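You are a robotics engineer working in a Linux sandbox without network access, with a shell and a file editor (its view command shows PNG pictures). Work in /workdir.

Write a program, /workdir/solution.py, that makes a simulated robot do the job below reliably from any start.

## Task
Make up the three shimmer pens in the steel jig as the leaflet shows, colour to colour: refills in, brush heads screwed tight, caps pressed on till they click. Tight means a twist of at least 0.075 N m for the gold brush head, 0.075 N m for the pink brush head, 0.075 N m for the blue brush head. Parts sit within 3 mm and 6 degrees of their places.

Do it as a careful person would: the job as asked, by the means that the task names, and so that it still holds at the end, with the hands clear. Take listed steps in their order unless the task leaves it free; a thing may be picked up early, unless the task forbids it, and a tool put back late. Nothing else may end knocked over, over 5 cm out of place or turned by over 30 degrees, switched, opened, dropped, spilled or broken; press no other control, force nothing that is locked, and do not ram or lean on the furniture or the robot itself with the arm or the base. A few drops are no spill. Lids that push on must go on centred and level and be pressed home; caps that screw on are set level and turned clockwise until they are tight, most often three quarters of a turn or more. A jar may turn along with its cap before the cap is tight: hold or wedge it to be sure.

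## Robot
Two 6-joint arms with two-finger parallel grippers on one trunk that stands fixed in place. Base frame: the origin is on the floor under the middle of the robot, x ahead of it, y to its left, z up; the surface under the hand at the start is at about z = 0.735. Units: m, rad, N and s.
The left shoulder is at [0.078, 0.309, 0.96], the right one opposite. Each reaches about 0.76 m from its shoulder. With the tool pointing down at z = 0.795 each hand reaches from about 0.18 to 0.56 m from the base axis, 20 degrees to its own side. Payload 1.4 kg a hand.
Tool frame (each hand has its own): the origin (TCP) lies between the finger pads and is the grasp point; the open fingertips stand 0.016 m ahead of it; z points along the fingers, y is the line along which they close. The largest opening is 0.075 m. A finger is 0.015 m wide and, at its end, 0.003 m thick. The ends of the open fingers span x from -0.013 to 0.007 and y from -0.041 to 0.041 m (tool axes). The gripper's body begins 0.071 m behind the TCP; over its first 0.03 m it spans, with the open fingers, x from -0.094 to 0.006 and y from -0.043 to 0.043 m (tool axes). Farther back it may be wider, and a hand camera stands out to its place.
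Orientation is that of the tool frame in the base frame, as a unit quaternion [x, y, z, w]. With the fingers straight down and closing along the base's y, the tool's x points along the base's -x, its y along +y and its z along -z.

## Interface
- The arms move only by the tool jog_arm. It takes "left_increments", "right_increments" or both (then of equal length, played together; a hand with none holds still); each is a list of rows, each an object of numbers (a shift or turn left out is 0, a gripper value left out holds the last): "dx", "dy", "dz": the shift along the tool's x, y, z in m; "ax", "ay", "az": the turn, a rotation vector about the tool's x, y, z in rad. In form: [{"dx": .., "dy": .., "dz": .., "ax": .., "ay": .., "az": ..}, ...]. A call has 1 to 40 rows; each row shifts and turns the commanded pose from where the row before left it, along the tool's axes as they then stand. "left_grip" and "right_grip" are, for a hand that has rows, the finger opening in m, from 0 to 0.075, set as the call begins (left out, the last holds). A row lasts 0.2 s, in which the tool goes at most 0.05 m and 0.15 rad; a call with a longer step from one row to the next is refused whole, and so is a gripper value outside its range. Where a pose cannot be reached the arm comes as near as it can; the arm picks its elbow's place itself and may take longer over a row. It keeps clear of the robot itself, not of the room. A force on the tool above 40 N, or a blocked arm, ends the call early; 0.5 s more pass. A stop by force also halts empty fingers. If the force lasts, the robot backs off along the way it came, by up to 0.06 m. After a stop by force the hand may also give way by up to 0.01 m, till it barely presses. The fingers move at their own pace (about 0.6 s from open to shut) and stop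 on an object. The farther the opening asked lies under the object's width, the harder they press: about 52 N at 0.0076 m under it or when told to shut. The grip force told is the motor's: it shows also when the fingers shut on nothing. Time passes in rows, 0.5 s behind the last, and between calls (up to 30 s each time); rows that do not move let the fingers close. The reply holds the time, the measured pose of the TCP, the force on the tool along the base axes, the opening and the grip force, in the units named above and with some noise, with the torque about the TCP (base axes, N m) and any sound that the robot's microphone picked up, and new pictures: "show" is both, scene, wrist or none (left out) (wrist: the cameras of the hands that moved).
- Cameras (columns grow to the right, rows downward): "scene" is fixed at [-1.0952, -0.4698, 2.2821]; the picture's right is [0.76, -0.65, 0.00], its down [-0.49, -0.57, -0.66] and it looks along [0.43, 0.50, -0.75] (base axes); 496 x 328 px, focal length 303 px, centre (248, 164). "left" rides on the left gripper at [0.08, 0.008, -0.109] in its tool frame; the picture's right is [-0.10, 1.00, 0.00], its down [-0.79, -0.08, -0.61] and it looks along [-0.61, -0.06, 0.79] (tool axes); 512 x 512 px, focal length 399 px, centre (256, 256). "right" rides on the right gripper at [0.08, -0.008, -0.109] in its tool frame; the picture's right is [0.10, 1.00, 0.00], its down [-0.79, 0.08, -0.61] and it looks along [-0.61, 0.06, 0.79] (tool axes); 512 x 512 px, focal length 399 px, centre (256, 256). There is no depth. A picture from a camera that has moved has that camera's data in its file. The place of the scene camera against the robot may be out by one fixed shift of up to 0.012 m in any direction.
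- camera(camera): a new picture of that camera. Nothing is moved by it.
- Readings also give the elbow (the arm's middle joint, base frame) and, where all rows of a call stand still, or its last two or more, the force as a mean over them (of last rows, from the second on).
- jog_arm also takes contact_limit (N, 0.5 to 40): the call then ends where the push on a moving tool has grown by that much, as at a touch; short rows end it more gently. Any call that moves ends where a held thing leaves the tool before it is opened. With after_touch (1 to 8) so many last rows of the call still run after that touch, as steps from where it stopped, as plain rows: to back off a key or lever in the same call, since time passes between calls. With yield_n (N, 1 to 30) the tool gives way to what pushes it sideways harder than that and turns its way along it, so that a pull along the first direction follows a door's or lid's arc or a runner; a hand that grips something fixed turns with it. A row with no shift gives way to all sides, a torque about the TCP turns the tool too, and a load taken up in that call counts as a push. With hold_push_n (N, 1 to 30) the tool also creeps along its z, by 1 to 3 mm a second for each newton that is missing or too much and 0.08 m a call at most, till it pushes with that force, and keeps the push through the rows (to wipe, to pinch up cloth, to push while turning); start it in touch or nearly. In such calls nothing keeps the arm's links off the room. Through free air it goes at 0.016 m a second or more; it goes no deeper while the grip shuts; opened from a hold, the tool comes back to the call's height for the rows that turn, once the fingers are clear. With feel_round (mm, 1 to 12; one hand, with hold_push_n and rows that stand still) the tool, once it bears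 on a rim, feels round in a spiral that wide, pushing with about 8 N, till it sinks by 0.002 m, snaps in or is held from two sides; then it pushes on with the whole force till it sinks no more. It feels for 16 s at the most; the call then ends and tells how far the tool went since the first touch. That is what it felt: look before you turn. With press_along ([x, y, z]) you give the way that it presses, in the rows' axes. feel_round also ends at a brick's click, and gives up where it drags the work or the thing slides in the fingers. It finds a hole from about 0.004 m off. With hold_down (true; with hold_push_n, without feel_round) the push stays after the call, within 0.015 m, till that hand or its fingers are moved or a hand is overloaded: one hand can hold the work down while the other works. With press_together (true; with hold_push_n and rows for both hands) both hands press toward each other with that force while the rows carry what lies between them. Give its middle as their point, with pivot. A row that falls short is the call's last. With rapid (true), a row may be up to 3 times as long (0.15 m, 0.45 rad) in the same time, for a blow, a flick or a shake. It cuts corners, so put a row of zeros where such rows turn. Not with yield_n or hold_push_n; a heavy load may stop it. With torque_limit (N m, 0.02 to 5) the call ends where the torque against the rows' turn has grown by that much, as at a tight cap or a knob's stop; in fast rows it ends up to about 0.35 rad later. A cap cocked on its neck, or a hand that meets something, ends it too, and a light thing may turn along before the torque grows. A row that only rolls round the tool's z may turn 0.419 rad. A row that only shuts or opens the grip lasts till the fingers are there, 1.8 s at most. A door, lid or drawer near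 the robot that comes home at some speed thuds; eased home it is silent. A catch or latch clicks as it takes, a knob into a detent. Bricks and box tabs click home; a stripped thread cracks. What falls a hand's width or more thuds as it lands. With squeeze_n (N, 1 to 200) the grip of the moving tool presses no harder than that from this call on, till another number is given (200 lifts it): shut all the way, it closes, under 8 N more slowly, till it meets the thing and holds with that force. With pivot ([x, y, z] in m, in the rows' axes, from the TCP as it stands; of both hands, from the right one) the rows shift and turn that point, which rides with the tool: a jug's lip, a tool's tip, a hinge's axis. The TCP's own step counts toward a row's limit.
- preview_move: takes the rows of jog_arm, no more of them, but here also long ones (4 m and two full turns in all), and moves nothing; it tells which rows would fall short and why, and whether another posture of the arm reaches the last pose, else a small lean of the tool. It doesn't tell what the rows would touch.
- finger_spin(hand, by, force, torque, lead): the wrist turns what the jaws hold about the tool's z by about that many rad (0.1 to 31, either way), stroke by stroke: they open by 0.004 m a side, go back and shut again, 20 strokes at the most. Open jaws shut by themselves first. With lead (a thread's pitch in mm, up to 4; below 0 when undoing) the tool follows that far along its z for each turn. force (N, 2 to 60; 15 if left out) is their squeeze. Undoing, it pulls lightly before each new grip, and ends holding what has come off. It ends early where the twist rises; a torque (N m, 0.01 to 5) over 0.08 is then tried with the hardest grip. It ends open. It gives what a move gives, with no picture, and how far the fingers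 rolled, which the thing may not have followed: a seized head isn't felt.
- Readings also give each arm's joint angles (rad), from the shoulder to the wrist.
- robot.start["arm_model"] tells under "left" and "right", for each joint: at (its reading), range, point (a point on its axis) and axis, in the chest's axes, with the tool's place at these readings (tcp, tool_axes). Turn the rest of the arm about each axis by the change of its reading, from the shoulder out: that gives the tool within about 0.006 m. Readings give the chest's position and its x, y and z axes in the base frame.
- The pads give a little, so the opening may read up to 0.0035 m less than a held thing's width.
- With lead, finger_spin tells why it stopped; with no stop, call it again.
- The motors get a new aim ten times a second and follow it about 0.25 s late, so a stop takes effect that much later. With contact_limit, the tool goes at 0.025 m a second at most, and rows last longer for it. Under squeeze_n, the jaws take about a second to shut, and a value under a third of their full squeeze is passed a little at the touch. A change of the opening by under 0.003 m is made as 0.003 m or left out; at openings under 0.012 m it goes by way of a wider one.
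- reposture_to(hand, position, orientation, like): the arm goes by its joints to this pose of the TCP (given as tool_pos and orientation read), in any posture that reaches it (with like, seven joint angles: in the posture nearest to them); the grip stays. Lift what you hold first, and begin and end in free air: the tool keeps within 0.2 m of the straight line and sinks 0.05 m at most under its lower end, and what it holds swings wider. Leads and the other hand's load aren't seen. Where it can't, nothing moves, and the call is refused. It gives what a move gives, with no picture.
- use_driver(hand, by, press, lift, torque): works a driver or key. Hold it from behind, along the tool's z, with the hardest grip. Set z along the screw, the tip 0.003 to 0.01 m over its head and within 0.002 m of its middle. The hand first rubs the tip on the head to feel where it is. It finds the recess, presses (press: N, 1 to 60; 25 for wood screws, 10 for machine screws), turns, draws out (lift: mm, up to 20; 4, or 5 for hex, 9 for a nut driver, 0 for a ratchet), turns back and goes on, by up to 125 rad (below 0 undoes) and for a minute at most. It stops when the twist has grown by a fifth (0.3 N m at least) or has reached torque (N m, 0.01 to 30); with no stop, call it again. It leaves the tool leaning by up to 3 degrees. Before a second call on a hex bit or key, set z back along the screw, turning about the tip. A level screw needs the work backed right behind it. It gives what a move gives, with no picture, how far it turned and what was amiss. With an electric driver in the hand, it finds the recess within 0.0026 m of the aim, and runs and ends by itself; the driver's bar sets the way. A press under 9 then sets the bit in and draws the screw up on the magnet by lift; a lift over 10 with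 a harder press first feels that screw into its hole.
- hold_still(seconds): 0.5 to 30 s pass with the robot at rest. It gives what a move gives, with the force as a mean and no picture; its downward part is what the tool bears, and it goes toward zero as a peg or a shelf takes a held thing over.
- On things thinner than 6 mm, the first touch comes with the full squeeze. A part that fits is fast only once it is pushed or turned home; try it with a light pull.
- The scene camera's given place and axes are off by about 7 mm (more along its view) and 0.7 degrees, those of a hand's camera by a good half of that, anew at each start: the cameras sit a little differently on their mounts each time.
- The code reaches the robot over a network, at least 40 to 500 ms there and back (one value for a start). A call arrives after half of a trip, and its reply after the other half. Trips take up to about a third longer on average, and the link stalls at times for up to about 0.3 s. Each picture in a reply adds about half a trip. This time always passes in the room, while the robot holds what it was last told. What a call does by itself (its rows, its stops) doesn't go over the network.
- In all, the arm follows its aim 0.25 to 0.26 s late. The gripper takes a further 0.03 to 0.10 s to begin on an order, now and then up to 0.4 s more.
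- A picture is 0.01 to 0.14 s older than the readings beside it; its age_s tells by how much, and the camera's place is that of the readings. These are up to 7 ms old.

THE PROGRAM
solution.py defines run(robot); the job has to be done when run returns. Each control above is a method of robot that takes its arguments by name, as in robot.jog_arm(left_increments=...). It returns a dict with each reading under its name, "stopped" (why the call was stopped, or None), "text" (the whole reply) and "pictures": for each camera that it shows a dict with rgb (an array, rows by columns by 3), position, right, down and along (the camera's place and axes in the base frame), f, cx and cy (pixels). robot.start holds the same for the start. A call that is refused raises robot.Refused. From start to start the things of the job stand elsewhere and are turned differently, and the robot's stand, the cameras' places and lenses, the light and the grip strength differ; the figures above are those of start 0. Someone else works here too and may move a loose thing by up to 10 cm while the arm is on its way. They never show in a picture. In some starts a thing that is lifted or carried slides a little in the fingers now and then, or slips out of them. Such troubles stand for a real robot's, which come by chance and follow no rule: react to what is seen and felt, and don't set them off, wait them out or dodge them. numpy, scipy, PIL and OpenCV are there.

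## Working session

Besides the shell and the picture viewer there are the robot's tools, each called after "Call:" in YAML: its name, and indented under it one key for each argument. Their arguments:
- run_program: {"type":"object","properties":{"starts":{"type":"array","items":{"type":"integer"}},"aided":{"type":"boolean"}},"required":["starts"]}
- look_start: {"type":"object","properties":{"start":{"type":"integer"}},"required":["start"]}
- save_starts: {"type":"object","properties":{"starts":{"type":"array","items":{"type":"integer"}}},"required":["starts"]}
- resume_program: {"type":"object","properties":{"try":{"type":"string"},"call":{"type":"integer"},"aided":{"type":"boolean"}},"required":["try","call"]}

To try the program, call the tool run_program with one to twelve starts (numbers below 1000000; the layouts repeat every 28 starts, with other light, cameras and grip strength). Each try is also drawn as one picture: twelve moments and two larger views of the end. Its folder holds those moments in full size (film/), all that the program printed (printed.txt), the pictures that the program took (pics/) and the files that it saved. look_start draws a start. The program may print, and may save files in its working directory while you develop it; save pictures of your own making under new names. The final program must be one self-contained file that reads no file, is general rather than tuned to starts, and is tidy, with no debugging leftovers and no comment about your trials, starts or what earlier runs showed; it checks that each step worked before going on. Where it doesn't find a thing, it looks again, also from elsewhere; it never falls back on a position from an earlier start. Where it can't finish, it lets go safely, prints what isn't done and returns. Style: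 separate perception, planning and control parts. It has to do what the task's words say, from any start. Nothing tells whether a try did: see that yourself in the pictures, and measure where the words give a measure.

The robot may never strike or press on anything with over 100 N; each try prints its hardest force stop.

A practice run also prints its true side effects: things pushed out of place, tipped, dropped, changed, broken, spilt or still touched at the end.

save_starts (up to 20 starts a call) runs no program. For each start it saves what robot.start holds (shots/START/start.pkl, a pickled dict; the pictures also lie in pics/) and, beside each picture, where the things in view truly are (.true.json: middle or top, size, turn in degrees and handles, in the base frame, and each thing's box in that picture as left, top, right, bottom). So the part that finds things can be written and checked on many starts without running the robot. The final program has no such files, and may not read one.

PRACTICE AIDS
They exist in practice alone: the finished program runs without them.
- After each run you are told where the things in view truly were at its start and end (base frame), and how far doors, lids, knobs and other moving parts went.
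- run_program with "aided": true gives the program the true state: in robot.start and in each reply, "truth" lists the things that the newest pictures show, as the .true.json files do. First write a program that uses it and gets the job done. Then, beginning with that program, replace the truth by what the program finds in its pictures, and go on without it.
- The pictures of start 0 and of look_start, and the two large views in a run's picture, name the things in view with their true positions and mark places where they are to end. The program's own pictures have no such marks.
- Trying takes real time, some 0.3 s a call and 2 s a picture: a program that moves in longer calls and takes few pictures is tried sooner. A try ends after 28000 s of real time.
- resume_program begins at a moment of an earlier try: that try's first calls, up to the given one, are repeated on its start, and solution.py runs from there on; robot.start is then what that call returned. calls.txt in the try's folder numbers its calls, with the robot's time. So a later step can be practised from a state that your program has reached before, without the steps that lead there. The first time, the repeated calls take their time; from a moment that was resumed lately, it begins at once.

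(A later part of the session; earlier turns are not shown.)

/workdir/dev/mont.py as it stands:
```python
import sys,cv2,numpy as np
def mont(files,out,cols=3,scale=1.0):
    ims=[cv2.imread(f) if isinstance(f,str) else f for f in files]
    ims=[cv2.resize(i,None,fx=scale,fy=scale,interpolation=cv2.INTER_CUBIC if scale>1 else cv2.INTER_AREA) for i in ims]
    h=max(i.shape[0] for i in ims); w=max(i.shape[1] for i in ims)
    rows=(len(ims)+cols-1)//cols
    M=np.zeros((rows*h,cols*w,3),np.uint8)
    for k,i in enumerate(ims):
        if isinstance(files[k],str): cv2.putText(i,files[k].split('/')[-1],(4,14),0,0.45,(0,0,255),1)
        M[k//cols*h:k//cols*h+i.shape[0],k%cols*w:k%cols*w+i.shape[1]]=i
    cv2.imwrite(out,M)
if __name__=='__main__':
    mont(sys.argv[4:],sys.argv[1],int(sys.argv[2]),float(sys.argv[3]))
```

Call:
run_program:
  starts: [136,137,138,139,140,141,142,143,144,145,146,147]

```text
start 136: the program ran to its end; ended at 2114 s after 1347 calls; force stops 0; side effects: none; picture: runs/049_start136/film.png
truly, at the start (base frame, m): gold pen barrel middle [0.47, 0.15, 0.783], turned -90.0 degrees; pink pen barrel middle [0.47, 0.095, 0.783], turned -90.0 degrees; blue pen barrel middle [0.47, 0.205, 0.783], turned -90.0 degrees; gold brush head middle [0.41, -0.28, 0.752], turned -155.0 degrees; pink brush head middle [0.501, -0.202, 0.752], turned -151.0 degrees; pink pen cap middle [0.611, -0.317, 0.752], turned 19.0 degrees; blue brush head middle [0.459, -0.464, 0.743], turned 92.0 degrees; blue t-shirt middle [0.391, -0.806, 0.765], its own corners (two of the hem, then the upper outer ends) [[0.359, -0.818, 0.744], [0.385, -0.825, 0.736], [0.449, -0.893, 0.736], [0.364, -0.707, 0.737]], the middle of its top edge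 [0.435, -0.79, 0.737], 21% lying open
truly, at the end (base frame, m): gold pen barrel middle [0.505, -0.01, 0.791], turned -152.0 degrees; pink pen barrel middle [0.505, -0.07, 0.791], turned -152.0 degrees; blue pen barrel middle [0.505, -0.13, 0.791], turned -153.0 degrees; gold pen cap middle [0.505, -0.01, 0.87], turned -122.0 degrees; pink brush head middle [0.505, -0.07, 0.856], turned -117.0 degrees; pink pen cap middle [0.505, -0.07, 0.87], turned -148.0 degrees; blue brush head middle [0.505, -0.13, 0.856], turned 179.0 degrees; blue pen cap middle [0.505, -0.13, 0.87], turned -141.0 degrees; steel pen jig middle [0.505, -0.07, 0.756], turned -90.0 degrees; green project board middle [0.555, -0.07, 0.749], turned -90.0 degrees
All three pens are made up: refills in, heads tight, caps clicked.

start 137: the program ran to its end; ended at 2165 s after 1322 calls; force stops 0; side effects: none; picture: runs/049_start137/film.png
truly, at the start (base frame, m): gold pen barrel middle [0.47, 0.3, 0.783], turned -90.0 degrees; gold shimmer refill middle [0.57, 0.245, 0.783], turned -90.0 degrees; pink pen barrel middle [0.47, 0.245, 0.783], turned -90.0 degrees; blue pen barrel middle [0.47, 0.355, 0.783], turned -90.0 degrees; gold brush head middle [0.422, -0.22, 0.752], turned -164.0 degrees; gold pen cap middle [0.558, -0.054, 0.752], turned 60.0 degrees; pink brush head middle [0.44, -0.049, 0.752], turned -33.0 degrees; pink pen cap middle [0.636, -0.083, 0.752], turned 6.0 degrees; blue pen cap middle [0.528, -0.101, 0.752], turned -23.0 degrees; steel pen jig middle [0.505, 0.08, 0.756], turned -90.0 degrees; green project board middle [0.555, 0.08, 0.749], turned -90.0 degrees; blue t-shirt middle [0.391, -0.656, 0.765], its own corners (two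 of the hem, then the upper outer ends) [[0.359, -0.668, 0.744], [0.385, -0.674, 0.736], [0.449, -0.743, 0.736], [0.364, -0.557, 0.737]], the middle of its top edge [0.435, -0.64, 0.737], 21% lying open
truly, at the end (base frame, m): blue pen barrel middle [0.504, 0.02, 0.791], turned -153.0 degrees; pink brush head middle [0.505, 0.08, 0.856], turned -143.0 degrees; pink pen cap middle [0.505, 0.08, 0.87], turned -135.0 degrees; blue brush head middle [0.504, 0.02, 0.856], turned -131.0 degrees; blue pen cap middle [0.505, 0.02, 0.87], turned -150.0 degrees; steel pen jig middle [0.505, 0.08, 0.756], turned -90.0 degrees; green project board middle [0.555, 0.08, 0.749], turned -90.0 degrees; blue t-shirt middle [0.391, -0.656, 0.765], its own corners (two of the hem, then the upper outer ends) [[0.359, -0.668, 0.744], [0.385, -0.674, 0.736], [0.449, -0.743, 0.736], [0.364, -0.557, 0.737]], the middle of its top edge [0.435, -0.64, 0.737], 21% lying open
All three pens are made up: refills in, heads tight, caps clicked.

start 138: the program ran to its end; ended at 2336 s after 1473 calls; force stops 0; side effects: none; picture: runs/049_start138/film.png
truly, at the start (base frame, m): gold pen barrel middle [0.47, 0.25, 0.783], turned -90.0 degrees; gold shimmer refill middle [0.57, 0.195, 0.783], turned -90.0 degrees; pink pen barrel middle [0.47, 0.195, 0.783], turned -90.0 degrees; blue pen barrel middle [0.47, 0.305, 0.783], turned -90.0 degrees; gold brush head middle [0.426, -0.234, 0.751], turned -119.0 degrees; gold pen cap middle [0.589, -0.243, 0.751], turned 126.0 degrees; pink brush head middle [0.434, -0.103, 0.752], turned 175.0 degrees; pink pen cap middle [0.65, -0.305, 0.752], turned 50.0 degrees; blue brush head middle [0.54, -0.344, 0.743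], turned 76.0 degrees; blue pen cap middle [0.638, -0.086, 0.752], turned 35.0 degrees; steel pen jig middle [0.505, 0.03, 0.756], turned -90.0 degrees; green project board middle [0.555, 0.03, 0.749], turned -90.0 degrees
truly, at the end (base frame, m): pink pen barrel middle [0.505, 0.03, 0.791], turned -150.0 degrees; blue pen barrel middle [0.505, -0.03, 0.791], turned -154.0 degrees; gold pen cap middle [0.505, 0.09, 0.87], turned -162.0 degrees; pink brush head middle [0.505, 0.03, 0.856], turned -172.0 degrees; pink pen cap middle [0.505, 0.03, 0.87], turned -136.0 degrees; blue brush head middle [0.505, -0.03, 0.856], turned -166.0 degrees; blue pen cap middle [0.505, -0.03, 0.87], turned -134.0 degrees; steel pen jig middle [0.505, 0.03, 0.756], turned -90.0 degrees; green project board middle [0.555, 0.03, 0.749], turned -90.0 degrees; blue t-shirt middle [0.391, -0.706, 0.765], its own corners (two of the hem, then the upper outer ends) [[0.359, -0.718, 0.744], [0.385, -0.724, 0.736], [0.45, -0.793, 0.736], [0.364, -0.607, 0.737]], the middle of its top edge [0.435, -0.69, 0.737], 21% lying open
All three pens are made up: refills in, heads tight, caps clicked.

start 139: the program ran to its end; ended at 2076 s after 1438 calls; force stops 0; side effects: none; picture: runs/049_start139/film.png
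truly, at the start (base frame, m): gold pen barrel middle [0.47, 0.2, 0.783], turned -90.0 degrees; pink pen barrel middle [0.47, 0.145, 0.783], turned -90.0 degrees; gold brush head middle [0.335, -0.21, 0.743], turned 30.0 degrees; gold pen cap middle [0.643, -0.289, 0.752], turned 75.0 degrees; blue brush head middle [0.437, -0.234, 0.752], turned 73.0 degrees; blue t-shirt middle [0.391, -0.756, 0.765], its own corners (two of the hem, then the upper outer ends) [[0.359, -0.768, 0.744], [0.385, -0.775, 0.736], [0.449, -0.843, 0.736], [0.364, -0.657, 0.737]], the middle of its top edge [0.435, -0.74, 0.737], 21% lying open
truly, at the end (base frame, m): pink pen barrel middle [0.505, -0.02, 0.791], turned -153.0 degrees; blue pen barrel middle [0.505, -0.08, 0.791], turned -154.0 degrees; gold pen cap middle [0.505, 0.04, 0.87], turned -164.0 degrees; pink brush head middle [0.505, -0.02, 0.856], turned 155.0 degrees; pink pen cap middle [0.505, -0.02, 0.87], turned -162.0 degrees; blue brush head middle [0.505, -0.08, 0.856], turned 156.0 degrees; blue pen cap middle [0.505, -0.08, 0.87], turned 129.0 degrees; steel pen jig middle [0.505, -0.02, 0.756], turned -90.0 degrees; green project board middle [0.555, -0.02, 0.749], turned -90.0 degrees
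All three pens are made up: refills in, heads tight, caps clicked.

start 140: the program ran to its end; ended at 2012 s after 1382 calls; force stops 0; side effects: none; picture: runs/049_start140/film.png
truly, at the start (base frame, m): gold pen barrel middle [0.47, 0.15, 0.783], turned -90.0 degrees; gold shimmer refill middle [0.57, 0.095, 0.783], turned -90.0 degrees; blue pen barrel middle [0.47, 0.205, 0.783], turned -90.0 degrees; gold brush head middle [0.445, -0.37, 0.751], turned -128.0 degrees; gold pen cap middle [0.614, -0.19, 0.751], turned 175.0 degrees; pink brush head middle [0.477, -0.198, 0.752], turned 161.0 degrees; pink pen cap middle [0.529, -0.22, 0.752], turned 50.0 degrees; blue brush head middle [0.447, -0.296, 0.752], turned 158.0 degrees; blue pen cap middle [0.574, -0.421, 0.749], turned -140.0 degrees; steel pen jig middle [0.505, -0.07, 0.756], turned -90.0 degrees; green project board middle [0.555, -0.07, 0.749], turned -90.0 degrees
truly, at the end (base frame, m): blue pen barrel middle [0.505, -0.13, 0.791], turned -154.0 degrees; gold pen cap middle [0.505, -0.01, 0.87], turned -42.0 degrees; pink brush head middle [0.505, -0.07, 0.856], turned 161.0 degrees; pink pen cap middle [0.505, -0.07, 0.87], turned 135.0 degrees; blue brush head middle [0.505, -0.13, 0.856], turned 178.0 degrees; blue pen cap middle [0.505, -0.13, 0.87], turned -143.0 degrees; steel pen jig middle [0.505, -0.07, 0.756], turned -90.0 degrees; green project board middle [0.555, -0.07, 0.749], turned -90.0 degrees
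All three pens are made up: refills in, heads tight, caps clicked.

start 141: the program ran to its end; ended at 2158 s after 1272 calls; force stops 0; side effects: none; picture: runs/049_start141/film.png
truly, at the start (base frame, m): gold pen barrel middle [0.47, 0.2, 0.783], turned -90.0 degrees; gold shimmer refill middle [0.57, 0.145, 0.783], turned -90.0 degrees; pink pen barrel middle [0.47, 0.145, 0.783], turned -90.0 degrees; blue pen barrel middle [0.47, 0.255, 0.783], turned -90.0 degrees; gold pen cap middle [0.578, -0.289, 0.752], turned 150.0 degrees; pink pen cap middle [0.597, -0.438, 0.746], turned -99.0 degrees; blue brush head middle [0.41, -0.264, 0.752], turned -161.0 degrees; blue t-shirt middle [0.391, -0.756, 0.765], its own corners (two of the hem, then the upper outer ends) [[0.359, -0.768, 0.744], [0.385, -0.775, 0.736], [0.449, -0.843, 0.736], [0.364, -0.657, 0.737]], the middle of its top edge [0.435, -0.74, 0.737], 21% lying open
truly, at the end (base frame, m): pink pen barrel middle [0.505, -0.02, 0.791], turned -153.0 degrees; blue pen barrel middle [0.505, -0.081, 0.791], turned -152.0 degrees; gold brush head middle [0.505, 0.04, 0.856], turned -109.0 degrees; gold pen cap middle [0.505, 0.04, 0.87], turned -166.0 degrees; pink brush head middle [0.505, -0.02, 0.856], turned -173.0 degrees; pink pen cap middle [0.505, -0.02, 0.87], turned -135.0 degrees; blue brush head middle [0.505, -0.081, 0.856], turned -142.0 degrees; blue pen cap middle [0.505, -0.081, 0.87], turned -179.0 degrees; steel pen jig middle [0.505, -0.02, 0.756], turned -90.0 degrees; green project board middle [0.555, -0.02, 0.749], turned -90.0 degrees
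All three pens are made up: refills in, heads tight, caps clicked.

start 142: the program ran to its end; ended at 2554 s after 1507 calls; force stops 0; side effects: none; picture: runs/049_start142/film.png
truly, at the start (base frame, m): gold pen barrel middle [0.47, 0.25, 0.783], turned -90.0 degrees; gold shimmer refill middle [0.57, 0.195, 0.783], turned -90.0 degrees; pink pen barrel middle [0.47, 0.195, 0.783], turned -90.0 degrees; pink shimmer refill middle [0.57, 0.305, 0.783], turned -90.0 degrees; blue pen barrel middle [0.47, 0.305, 0.783], turned -90.0 degrees; gold brush head middle [0.506, -0.302, 0.751], turned 129.0 degrees; pink brush head middle [0.34, -0.075, 0.743], turned -26.0 degrees; pink pen cap middle [0.634, -0.133, 0.752], turned -139.0 degrees; blue brush head middle [0.383, -0.222, 0.746], turned 69.0 degrees; blue pen cap middle [0.568, -0.321, 0.749], turned -26.0 degrees; steel pen jig middle [0.505, 0.03, 0.756], turned -90.0 degrees; green project board middle [0.555, 0.03, 0.749], turned -90.0 degrees
truly, at the end (base frame, m): blue pen barrel middle [0.505, -0.03, 0.791], turned -153.0 degrees; gold pen cap middle [0.505, 0.09, 0.87], turned 75.0 degrees; pink brush head middle [0.505, 0.03, 0.856], turned -57.0 degrees; pink pen cap middle [0.505, 0.03, 0.87], turned -168.0 degrees; blue brush head middle [0.505, -0.03, 0.856], turned -117.0 degrees; blue pen cap middle [0.505, -0.03, 0.87], turned -161.0 degrees; steel pen jig middle [0.505, 0.03, 0.756], turned -90.0 degrees; green project board middle [0.555, 0.03, 0.749], turned -90.0 degrees; blue t-shirt middle [0.391, -0.706, 0.765], its own corners (two of the hem, then the upper outer ends) [[0.359, -0.718, 0.744], [0.385, -0.724, 0.736], [0.45, -0.793, 0.736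], [0.364, -0.607, 0.737]], the middle of its top edge [0.435, -0.69, 0.737], 21% lying open
All three pens are made up: refills in, heads tight, caps clicked.

start 143: the program ran to its end; ended at 1970 s after 1254 calls; force stops 0; side effects: none; picture: runs/049_start143/film.png
truly, at the start (base frame, m): pink shimmer refill middle [0.57, 0.305, 0.783], turned -90.0 degrees; blue pen barrel middle [0.47, 0.305, 0.783], turned -90.0 degrees; gold pen cap middle [0.517, -0.144, 0.752], turned -41.0 degrees; blue brush head middle [0.371, -0.249, 0.746], turned -121.0 degrees; blue t-shirt middle [0.391, -0.706, 0.765], its own corners (two of the hem, then the upper outer ends) [[0.359, -0.718, 0.744], [0.385, -0.724, 0.736], [0.45, -0.793, 0.736], [0.364, -0.607, 0.737]], the middle of its top edge [0.435, -0.69, 0.737], 21% lying open
truly, at the end (base frame, m): blue pen barrel middle [0.504, -0.03, 0.791], turned -152.0 degrees; gold pen cap middle [0.505, 0.09, 0.87], turned -131.0 degrees; pink brush head middle [0.505, 0.03, 0.856], turned 172.0 degrees; pink pen cap middle [0.505, 0.03, 0.87], turned 105.0 degrees; blue brush head middle [0.504, -0.03, 0.856], turned -141.0 degrees; blue pen cap middle [0.504, -0.03, 0.87], turned -142.0 degrees; steel pen jig middle [0.505, 0.03, 0.756], turned -90.0 degrees; green project board middle [0.555, 0.03, 0.749], turned -90.0 degrees; blue t-shirt middle [0.391, -0.706, 0.765], its own corners (two of the hem, then the upper outer ends) [[0.359, -0.718, 0.744], [0.385, -0.724, 0.736], [0.45, -0.793, 0.736], [0.364, -0.607, 0.737]], the middle of its top edge [0.435, -0.69, 0.737], 21% lying open
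All three pens are made up: refills in, heads tight, caps clicked.

start 144: the program ran to its end; ended at 2451 s after 1266 calls; force stops 0; side effects: none; picture: runs/049_start144/film.png
truly, at the start (base frame, m): gold pen barrel middle [0.47, 0.25, 0.783], turned -90.0 degrees; gold shimmer refill middle [0.57, 0.195, 0.783], turned -90.0 degrees; pink pen barrel middle [0.47, 0.195, 0.783], turned -90.0 degrees; blue pen barrel middle [0.47, 0.305, 0.783], turned -90.0 degrees; gold brush head middle [0.354, -0.222, 0.743], turned 34.0 degrees; gold pen cap middle [0.541, -0.106, 0.751], turned 140.0 degrees; pink brush head middle [0.358, -0.115, 0.743], turned -128.0 degrees; pink pen cap middle [0.65, -0.284, 0.752], turned -70.0 degrees; blue brush head middle [0.511, -0.23, 0.752], turned 170.0 degrees; steel pen jig middle [0.505, 0.03, 0.756], turned -90.0 degrees; green project board middle [0.555, 0.03, 0.749], turned -90.0 degrees
truly, at the end (base frame, m): blue pen barrel middle [0.505, -0.03, 0.791], turned -153.0 degrees; gold pen cap middle [0.505, 0.09, 0.87], turned -140.0 degrees; pink brush head middle [0.505, 0.03, 0.856], turned 83.0 degrees; pink pen cap middle [0.505, 0.03, 0.87], turned -164.0 degrees; blue brush head middle [0.505, -0.03, 0.856], turned -138.0 degrees; blue pen cap middle [0.505, -0.03, 0.87], turned 165.0 degrees; steel pen jig middle [0.505, 0.03, 0.756], turned -90.0 degrees; green project board middle [0.555, 0.03, 0.749], turned -90.0 degrees; blue t-shirt middle [0.391, -0.706, 0.765], its own corners (two of the hem, then the upper outer ends) [[0.359, -0.718, 0.744], [0.385, -0.725, 0.736], [0.449, -0.793, 0.736], [0.364, -0.607, 0.737]], the middle of its top edge [0.435, -0.69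, 0.737], 21% lying open
All three pens are made up: refills in, heads tight, caps clicked.

start 145: the program ran to its end; ended at 3019 s after 1655 calls; force stops 0; side effects: none; picture: runs/049_start145/film.png
truly, at the start (base frame, m): pink shimmer refill middle [0.57, 0.355, 0.783], turned -90.0 degrees; blue pen barrel middle [0.47, 0.355, 0.783], turned -90.0 degrees; blue shimmer refill middle [0.57, 0.3, 0.783], turned -90.0 degrees; gold brush head middle [0.41, -0.28, 0.743], turned -163.0 degrees; gold pen cap middle [0.589, -0.119, 0.751], turned 127.0 degrees; pink brush head middle [0.442, -0.053, 0.752], turned 151.0 degrees; pink pen cap middle [0.6, -0.329, 0.746], turned -117.0 degrees; blue brush head middle [0.368, -0.193, 0.745], turned 142.0 degrees; blue pen cap middle [0.638, -0.065, 0.752], turned 155.0 degrees; steel pen jig middle [0.505, 0.08, 0.756], turned -90.0 degrees; green project board middle [0.555, 0.08, 0.749], turned -90.0 degrees
truly, at the end (base frame, m): gold pen barrel middle [0.504, 0.14, 0.791], turned -90.0 degrees; pink pen barrel middle [0.504, 0.08, 0.791], turned -92.0 degrees; blue pen barrel middle [0.504, 0.02, 0.791], turned -153.0 degrees; gold brush head middle [0.504, 0.14, 0.856], turned -161.0 degrees; pink brush head middle [0.504, 0.08, 0.856], turned -111.0 degrees; pink pen cap middle [0.504, 0.08, 0.87], turned -176.0 degrees; blue brush head middle [0.504, 0.02, 0.856], turned 164.0 degrees; blue pen cap middle [0.504, 0.02, 0.87], turned -128.0 degrees; steel pen jig middle [0.505, 0.08, 0.756], turned -90.0 degrees; green project board middle [0.555, 0.08, 0.749], turned -90.0 degrees; blue t-shirt middle [0.391, -0.656, 0.765], its own corners (two of the hem, then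 the upper outer ends) [[0.359, -0.668, 0.744], [0.385, -0.675, 0.736], [0.449, -0.743, 0.736], [0.364, -0.557, 0.737]], the middle of its top edge [0.435, -0.64, 0.737], 21% lying open
All three pens are made up: refills in, heads tight, caps clicked.

start 146: the program ran to its end; ended at 2082 s after 1321 calls; force stops 0; side effects: none; picture: runs/049_start146/film.png
truly, at the start (base frame, m): gold pen barrel middle [0.47, 0.25, 0.783], turned -90.0 degrees; gold shimmer refill middle [0.57, 0.195, 0.783], turned -90.0 degrees; pink pen barrel middle [0.47, 0.195, 0.783], turned -90.0 degrees; blue pen barrel middle [0.47, 0.305, 0.783], turned -90.0 degrees; gold brush head middle [0.408, -0.224, 0.752], turned -173.0 degrees; gold pen cap middle [0.575, -0.083, 0.752], turned -44.0 degrees; pink brush head middle [0.416, -0.116, 0.752], turned 146.0 degrees; blue brush head middle [0.412, -0.321, 0.745], turned -143.0 degrees; blue pen cap middle [0.635, -0.125, 0.752], turned 22.0 degrees; steel pen jig middle [0.505, 0.03, 0.756], turned -90.0 degrees; green project board middle [0.555, 0.03, 0.749], turned -90.0 degrees
truly, at the end (base frame, m): blue pen barrel middle [0.505, -0.03, 0.791], turned -154.0 degrees; gold pen cap middle [0.505, 0.09, 0.87], turned -44.0 degrees; pink brush head middle [0.505, 0.03, 0.856], turned -164.0 degrees; pink pen cap middle [0.505, 0.03, 0.87], turned -132.0 degrees; blue brush head middle [0.505, -0.03, 0.856], turned -167.0 degrees; blue pen cap middle [0.505, -0.03, 0.87], turned -134.0 degrees; steel pen jig middle [0.505, 0.03, 0.756], turned -90.0 degrees; green project board middle [0.555, 0.03, 0.749], turned -90.0 degrees; blue t-shirt middle [0.391, -0.706, 0.765], its own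 corners (two of the hem, then the upper outer ends) [[0.359, -0.718, 0.744], [0.385, -0.725, 0.736], [0.449, -0.793, 0.736], [0.364, -0.607, 0.737]], the middle of its top edge [0.435, -0.69, 0.737], 21% lying open
All three pens are made up: refills in, heads tight, caps clicked.

start 147: the program ran to its end; ended at 2036 s after 1330 calls; force stops 0; side effects: none; picture: runs/049_start147/film.png
truly, at the start (base frame, m): gold pen barrel middle [0.47, 0.2, 0.783], turned -90.0 degrees; gold shimmer refill middle [0.57, 0.145, 0.783], turned -90.0 degrees; pink pen barrel middle [0.47, 0.145, 0.783], turned -90.0 degrees; blue pen barrel middle [0.47, 0.255, 0.783], turned -90.0 degrees; pink brush head middle [0.41, -0.186, 0.752], turned 87.0 degrees; blue brush head middle [0.379, -0.292, 0.745], turned -67.0 degrees; blue pen cap middle [0.535, -0.15, 0.752], turned -65.0 degrees; blue t-shirt middle [0.391, -0.756, 0.765], its own corners (two of the hem, then the upper outer ends) [[0.359, -0.768, 0.744], [0.385, -0.775, 0.736], [0.449, -0.843, 0.736], [0.364, -0.657, 0.737]], the middle of its top edge [0.435, -0.74, 0.737], 21% lying open
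truly, at the end (base frame, m): pink pen barrel middle [0.504, -0.02, 0.791], turned -151.0 degrees; blue pen barrel middle [0.505, -0.08, 0.791], turned -154.0 degrees; gold brush head middle [0.505, 0.04, 0.856], turned -175.0 degrees; gold pen cap middle [0.505, 0.04, 0.87], turned 44.0 degrees; pink brush head middle [0.505, -0.02, 0.856], turned -173.0 degrees; pink pen cap middle [0.505, -0.02, 0.87], turned -164.0 degrees; blue brush head middle [0.505, -0.08, 0.856], turned -147.0 degrees; blue pen cap middle [0.505, -0.08, 0.87], turned -171.0 degrees; steel pen jig middle [0.505, -0.02, 0.756], turned -90.0 degrees; green project board middle [0.555, -0.02, 0.749], turned -90.0 degrees
All three pens are made up: refills in, heads tight, caps clicked.
```

View /workdir/runs/049_start145/film.png

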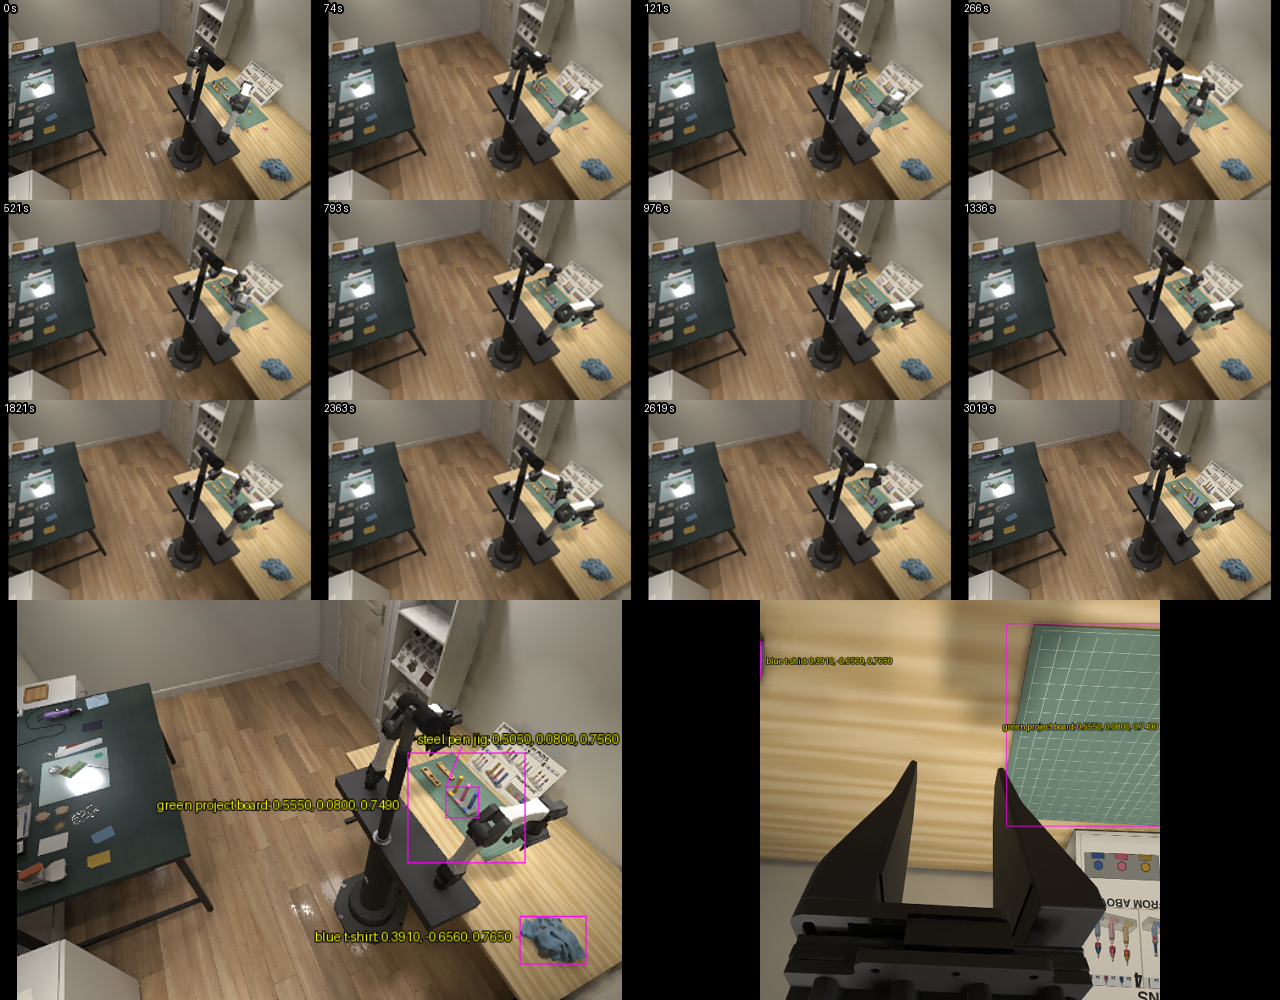

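```bash
cd /workdir; ls runs/049_start145 runs/049_start145/film; head -5 runs/049_start145/calls.txt; for d in runs/049_start*; do echo $d $(wc -l < $d/printed.txt) $(awk '{print $NF}' $d/calls.txt | sort | uniq -c | tr '\n' ' '); done
cd dev; L=""; for s in 136 137 138 139 140 141 142 143 144 145 146 147; do f=$(ls ../runs/049_start$s/pics/*.png | sort -V | tail -1); cp $f /tmp/last_$s.png; L="$L /tmp/last_$s.png"; done; python3 mont.py /tmp/m.png 6 0.5 $L
```

```text
runs/049_start145:
calls.txt
film
film.png
pics
printed.txt
solution.py

runs/049_start145/film:
00_0s.png
01_74s.png
02_121s.png
03_266s.png
04_521s.png
05_793s.png
06_976s.png
07_1336s.png
08_1821s.png
09_2363s.png
10_2619s.png
11_3019s.png
1 3.2 s jog_arm
2 4.5 s jog_arm
3 5.7 s reposture_to
4 9.4 s jog_arm
5 9.9 s camera
runs/049_start136 1 231 camera 982 jog_arm 134 reposture_to
runs/049_start137 1 240 camera 945 jog_arm 137 reposture_to
runs/049_start138 1 276 camera 1053 jog_arm 144 reposture_to
runs/049_start139 1 307 camera 987 jog_arm 144 reposture_to
runs/049_start140 1 251 camera 997 jog_arm 134 reposture_to
runs/049_start141 1 220 camera 921 jog_arm 131 reposture_to
runs/049_start142 1 282 camera 1071 jog_arm 154 reposture_to
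runs/049_start143 1 212 camera 908 jog_arm 134 reposture_to
runs/049_start144 1 233 camera 904 jog_arm 129 reposture_to
runs/049_start145 1 307 camera 1164 jog_arm 184 reposture_to
runs/049_start146 1 233 camera 951 jog_arm 137 reposture_to
runs/049_start147 1 251 camera 941 jog_arm 138 reposture_to
```

View /tmp/m.png

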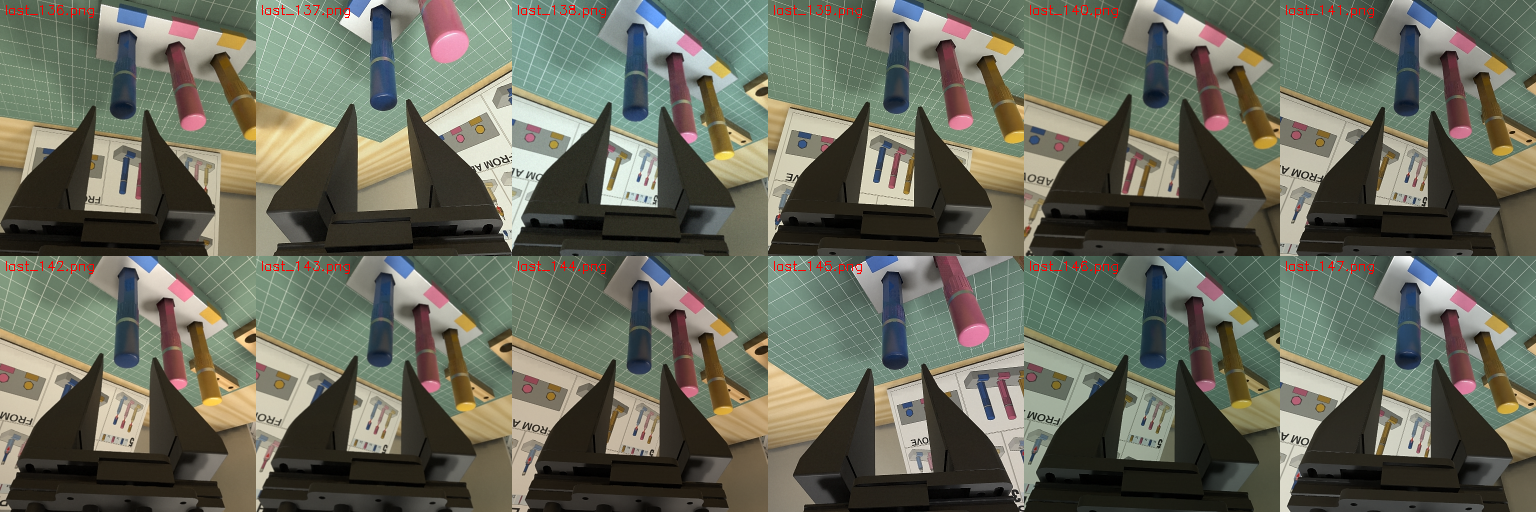

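```bash
cd /workdir/dev; L=""; for s in 137 145; do for side in left right; do i=0; for f in $(ls ../runs/049_start$s/pics/*_$side.png | sort -V | tail -3 | head -2); do i=$((i+1)); cp $f /tmp/e${s}_${side}$i.png; L="$L /tmp/e${s}_${side}$i.png"; done; done; done; python3 mont.py /tmp/m.png 4 0.6 $L
F=$(ls ../runs/049_start145/pics/*_right.png | sort -V | tail -n +45); echo $F | wc -w; python3 mont.py /tmp/m2.png 14 0.22 $F
```

```text
113
```

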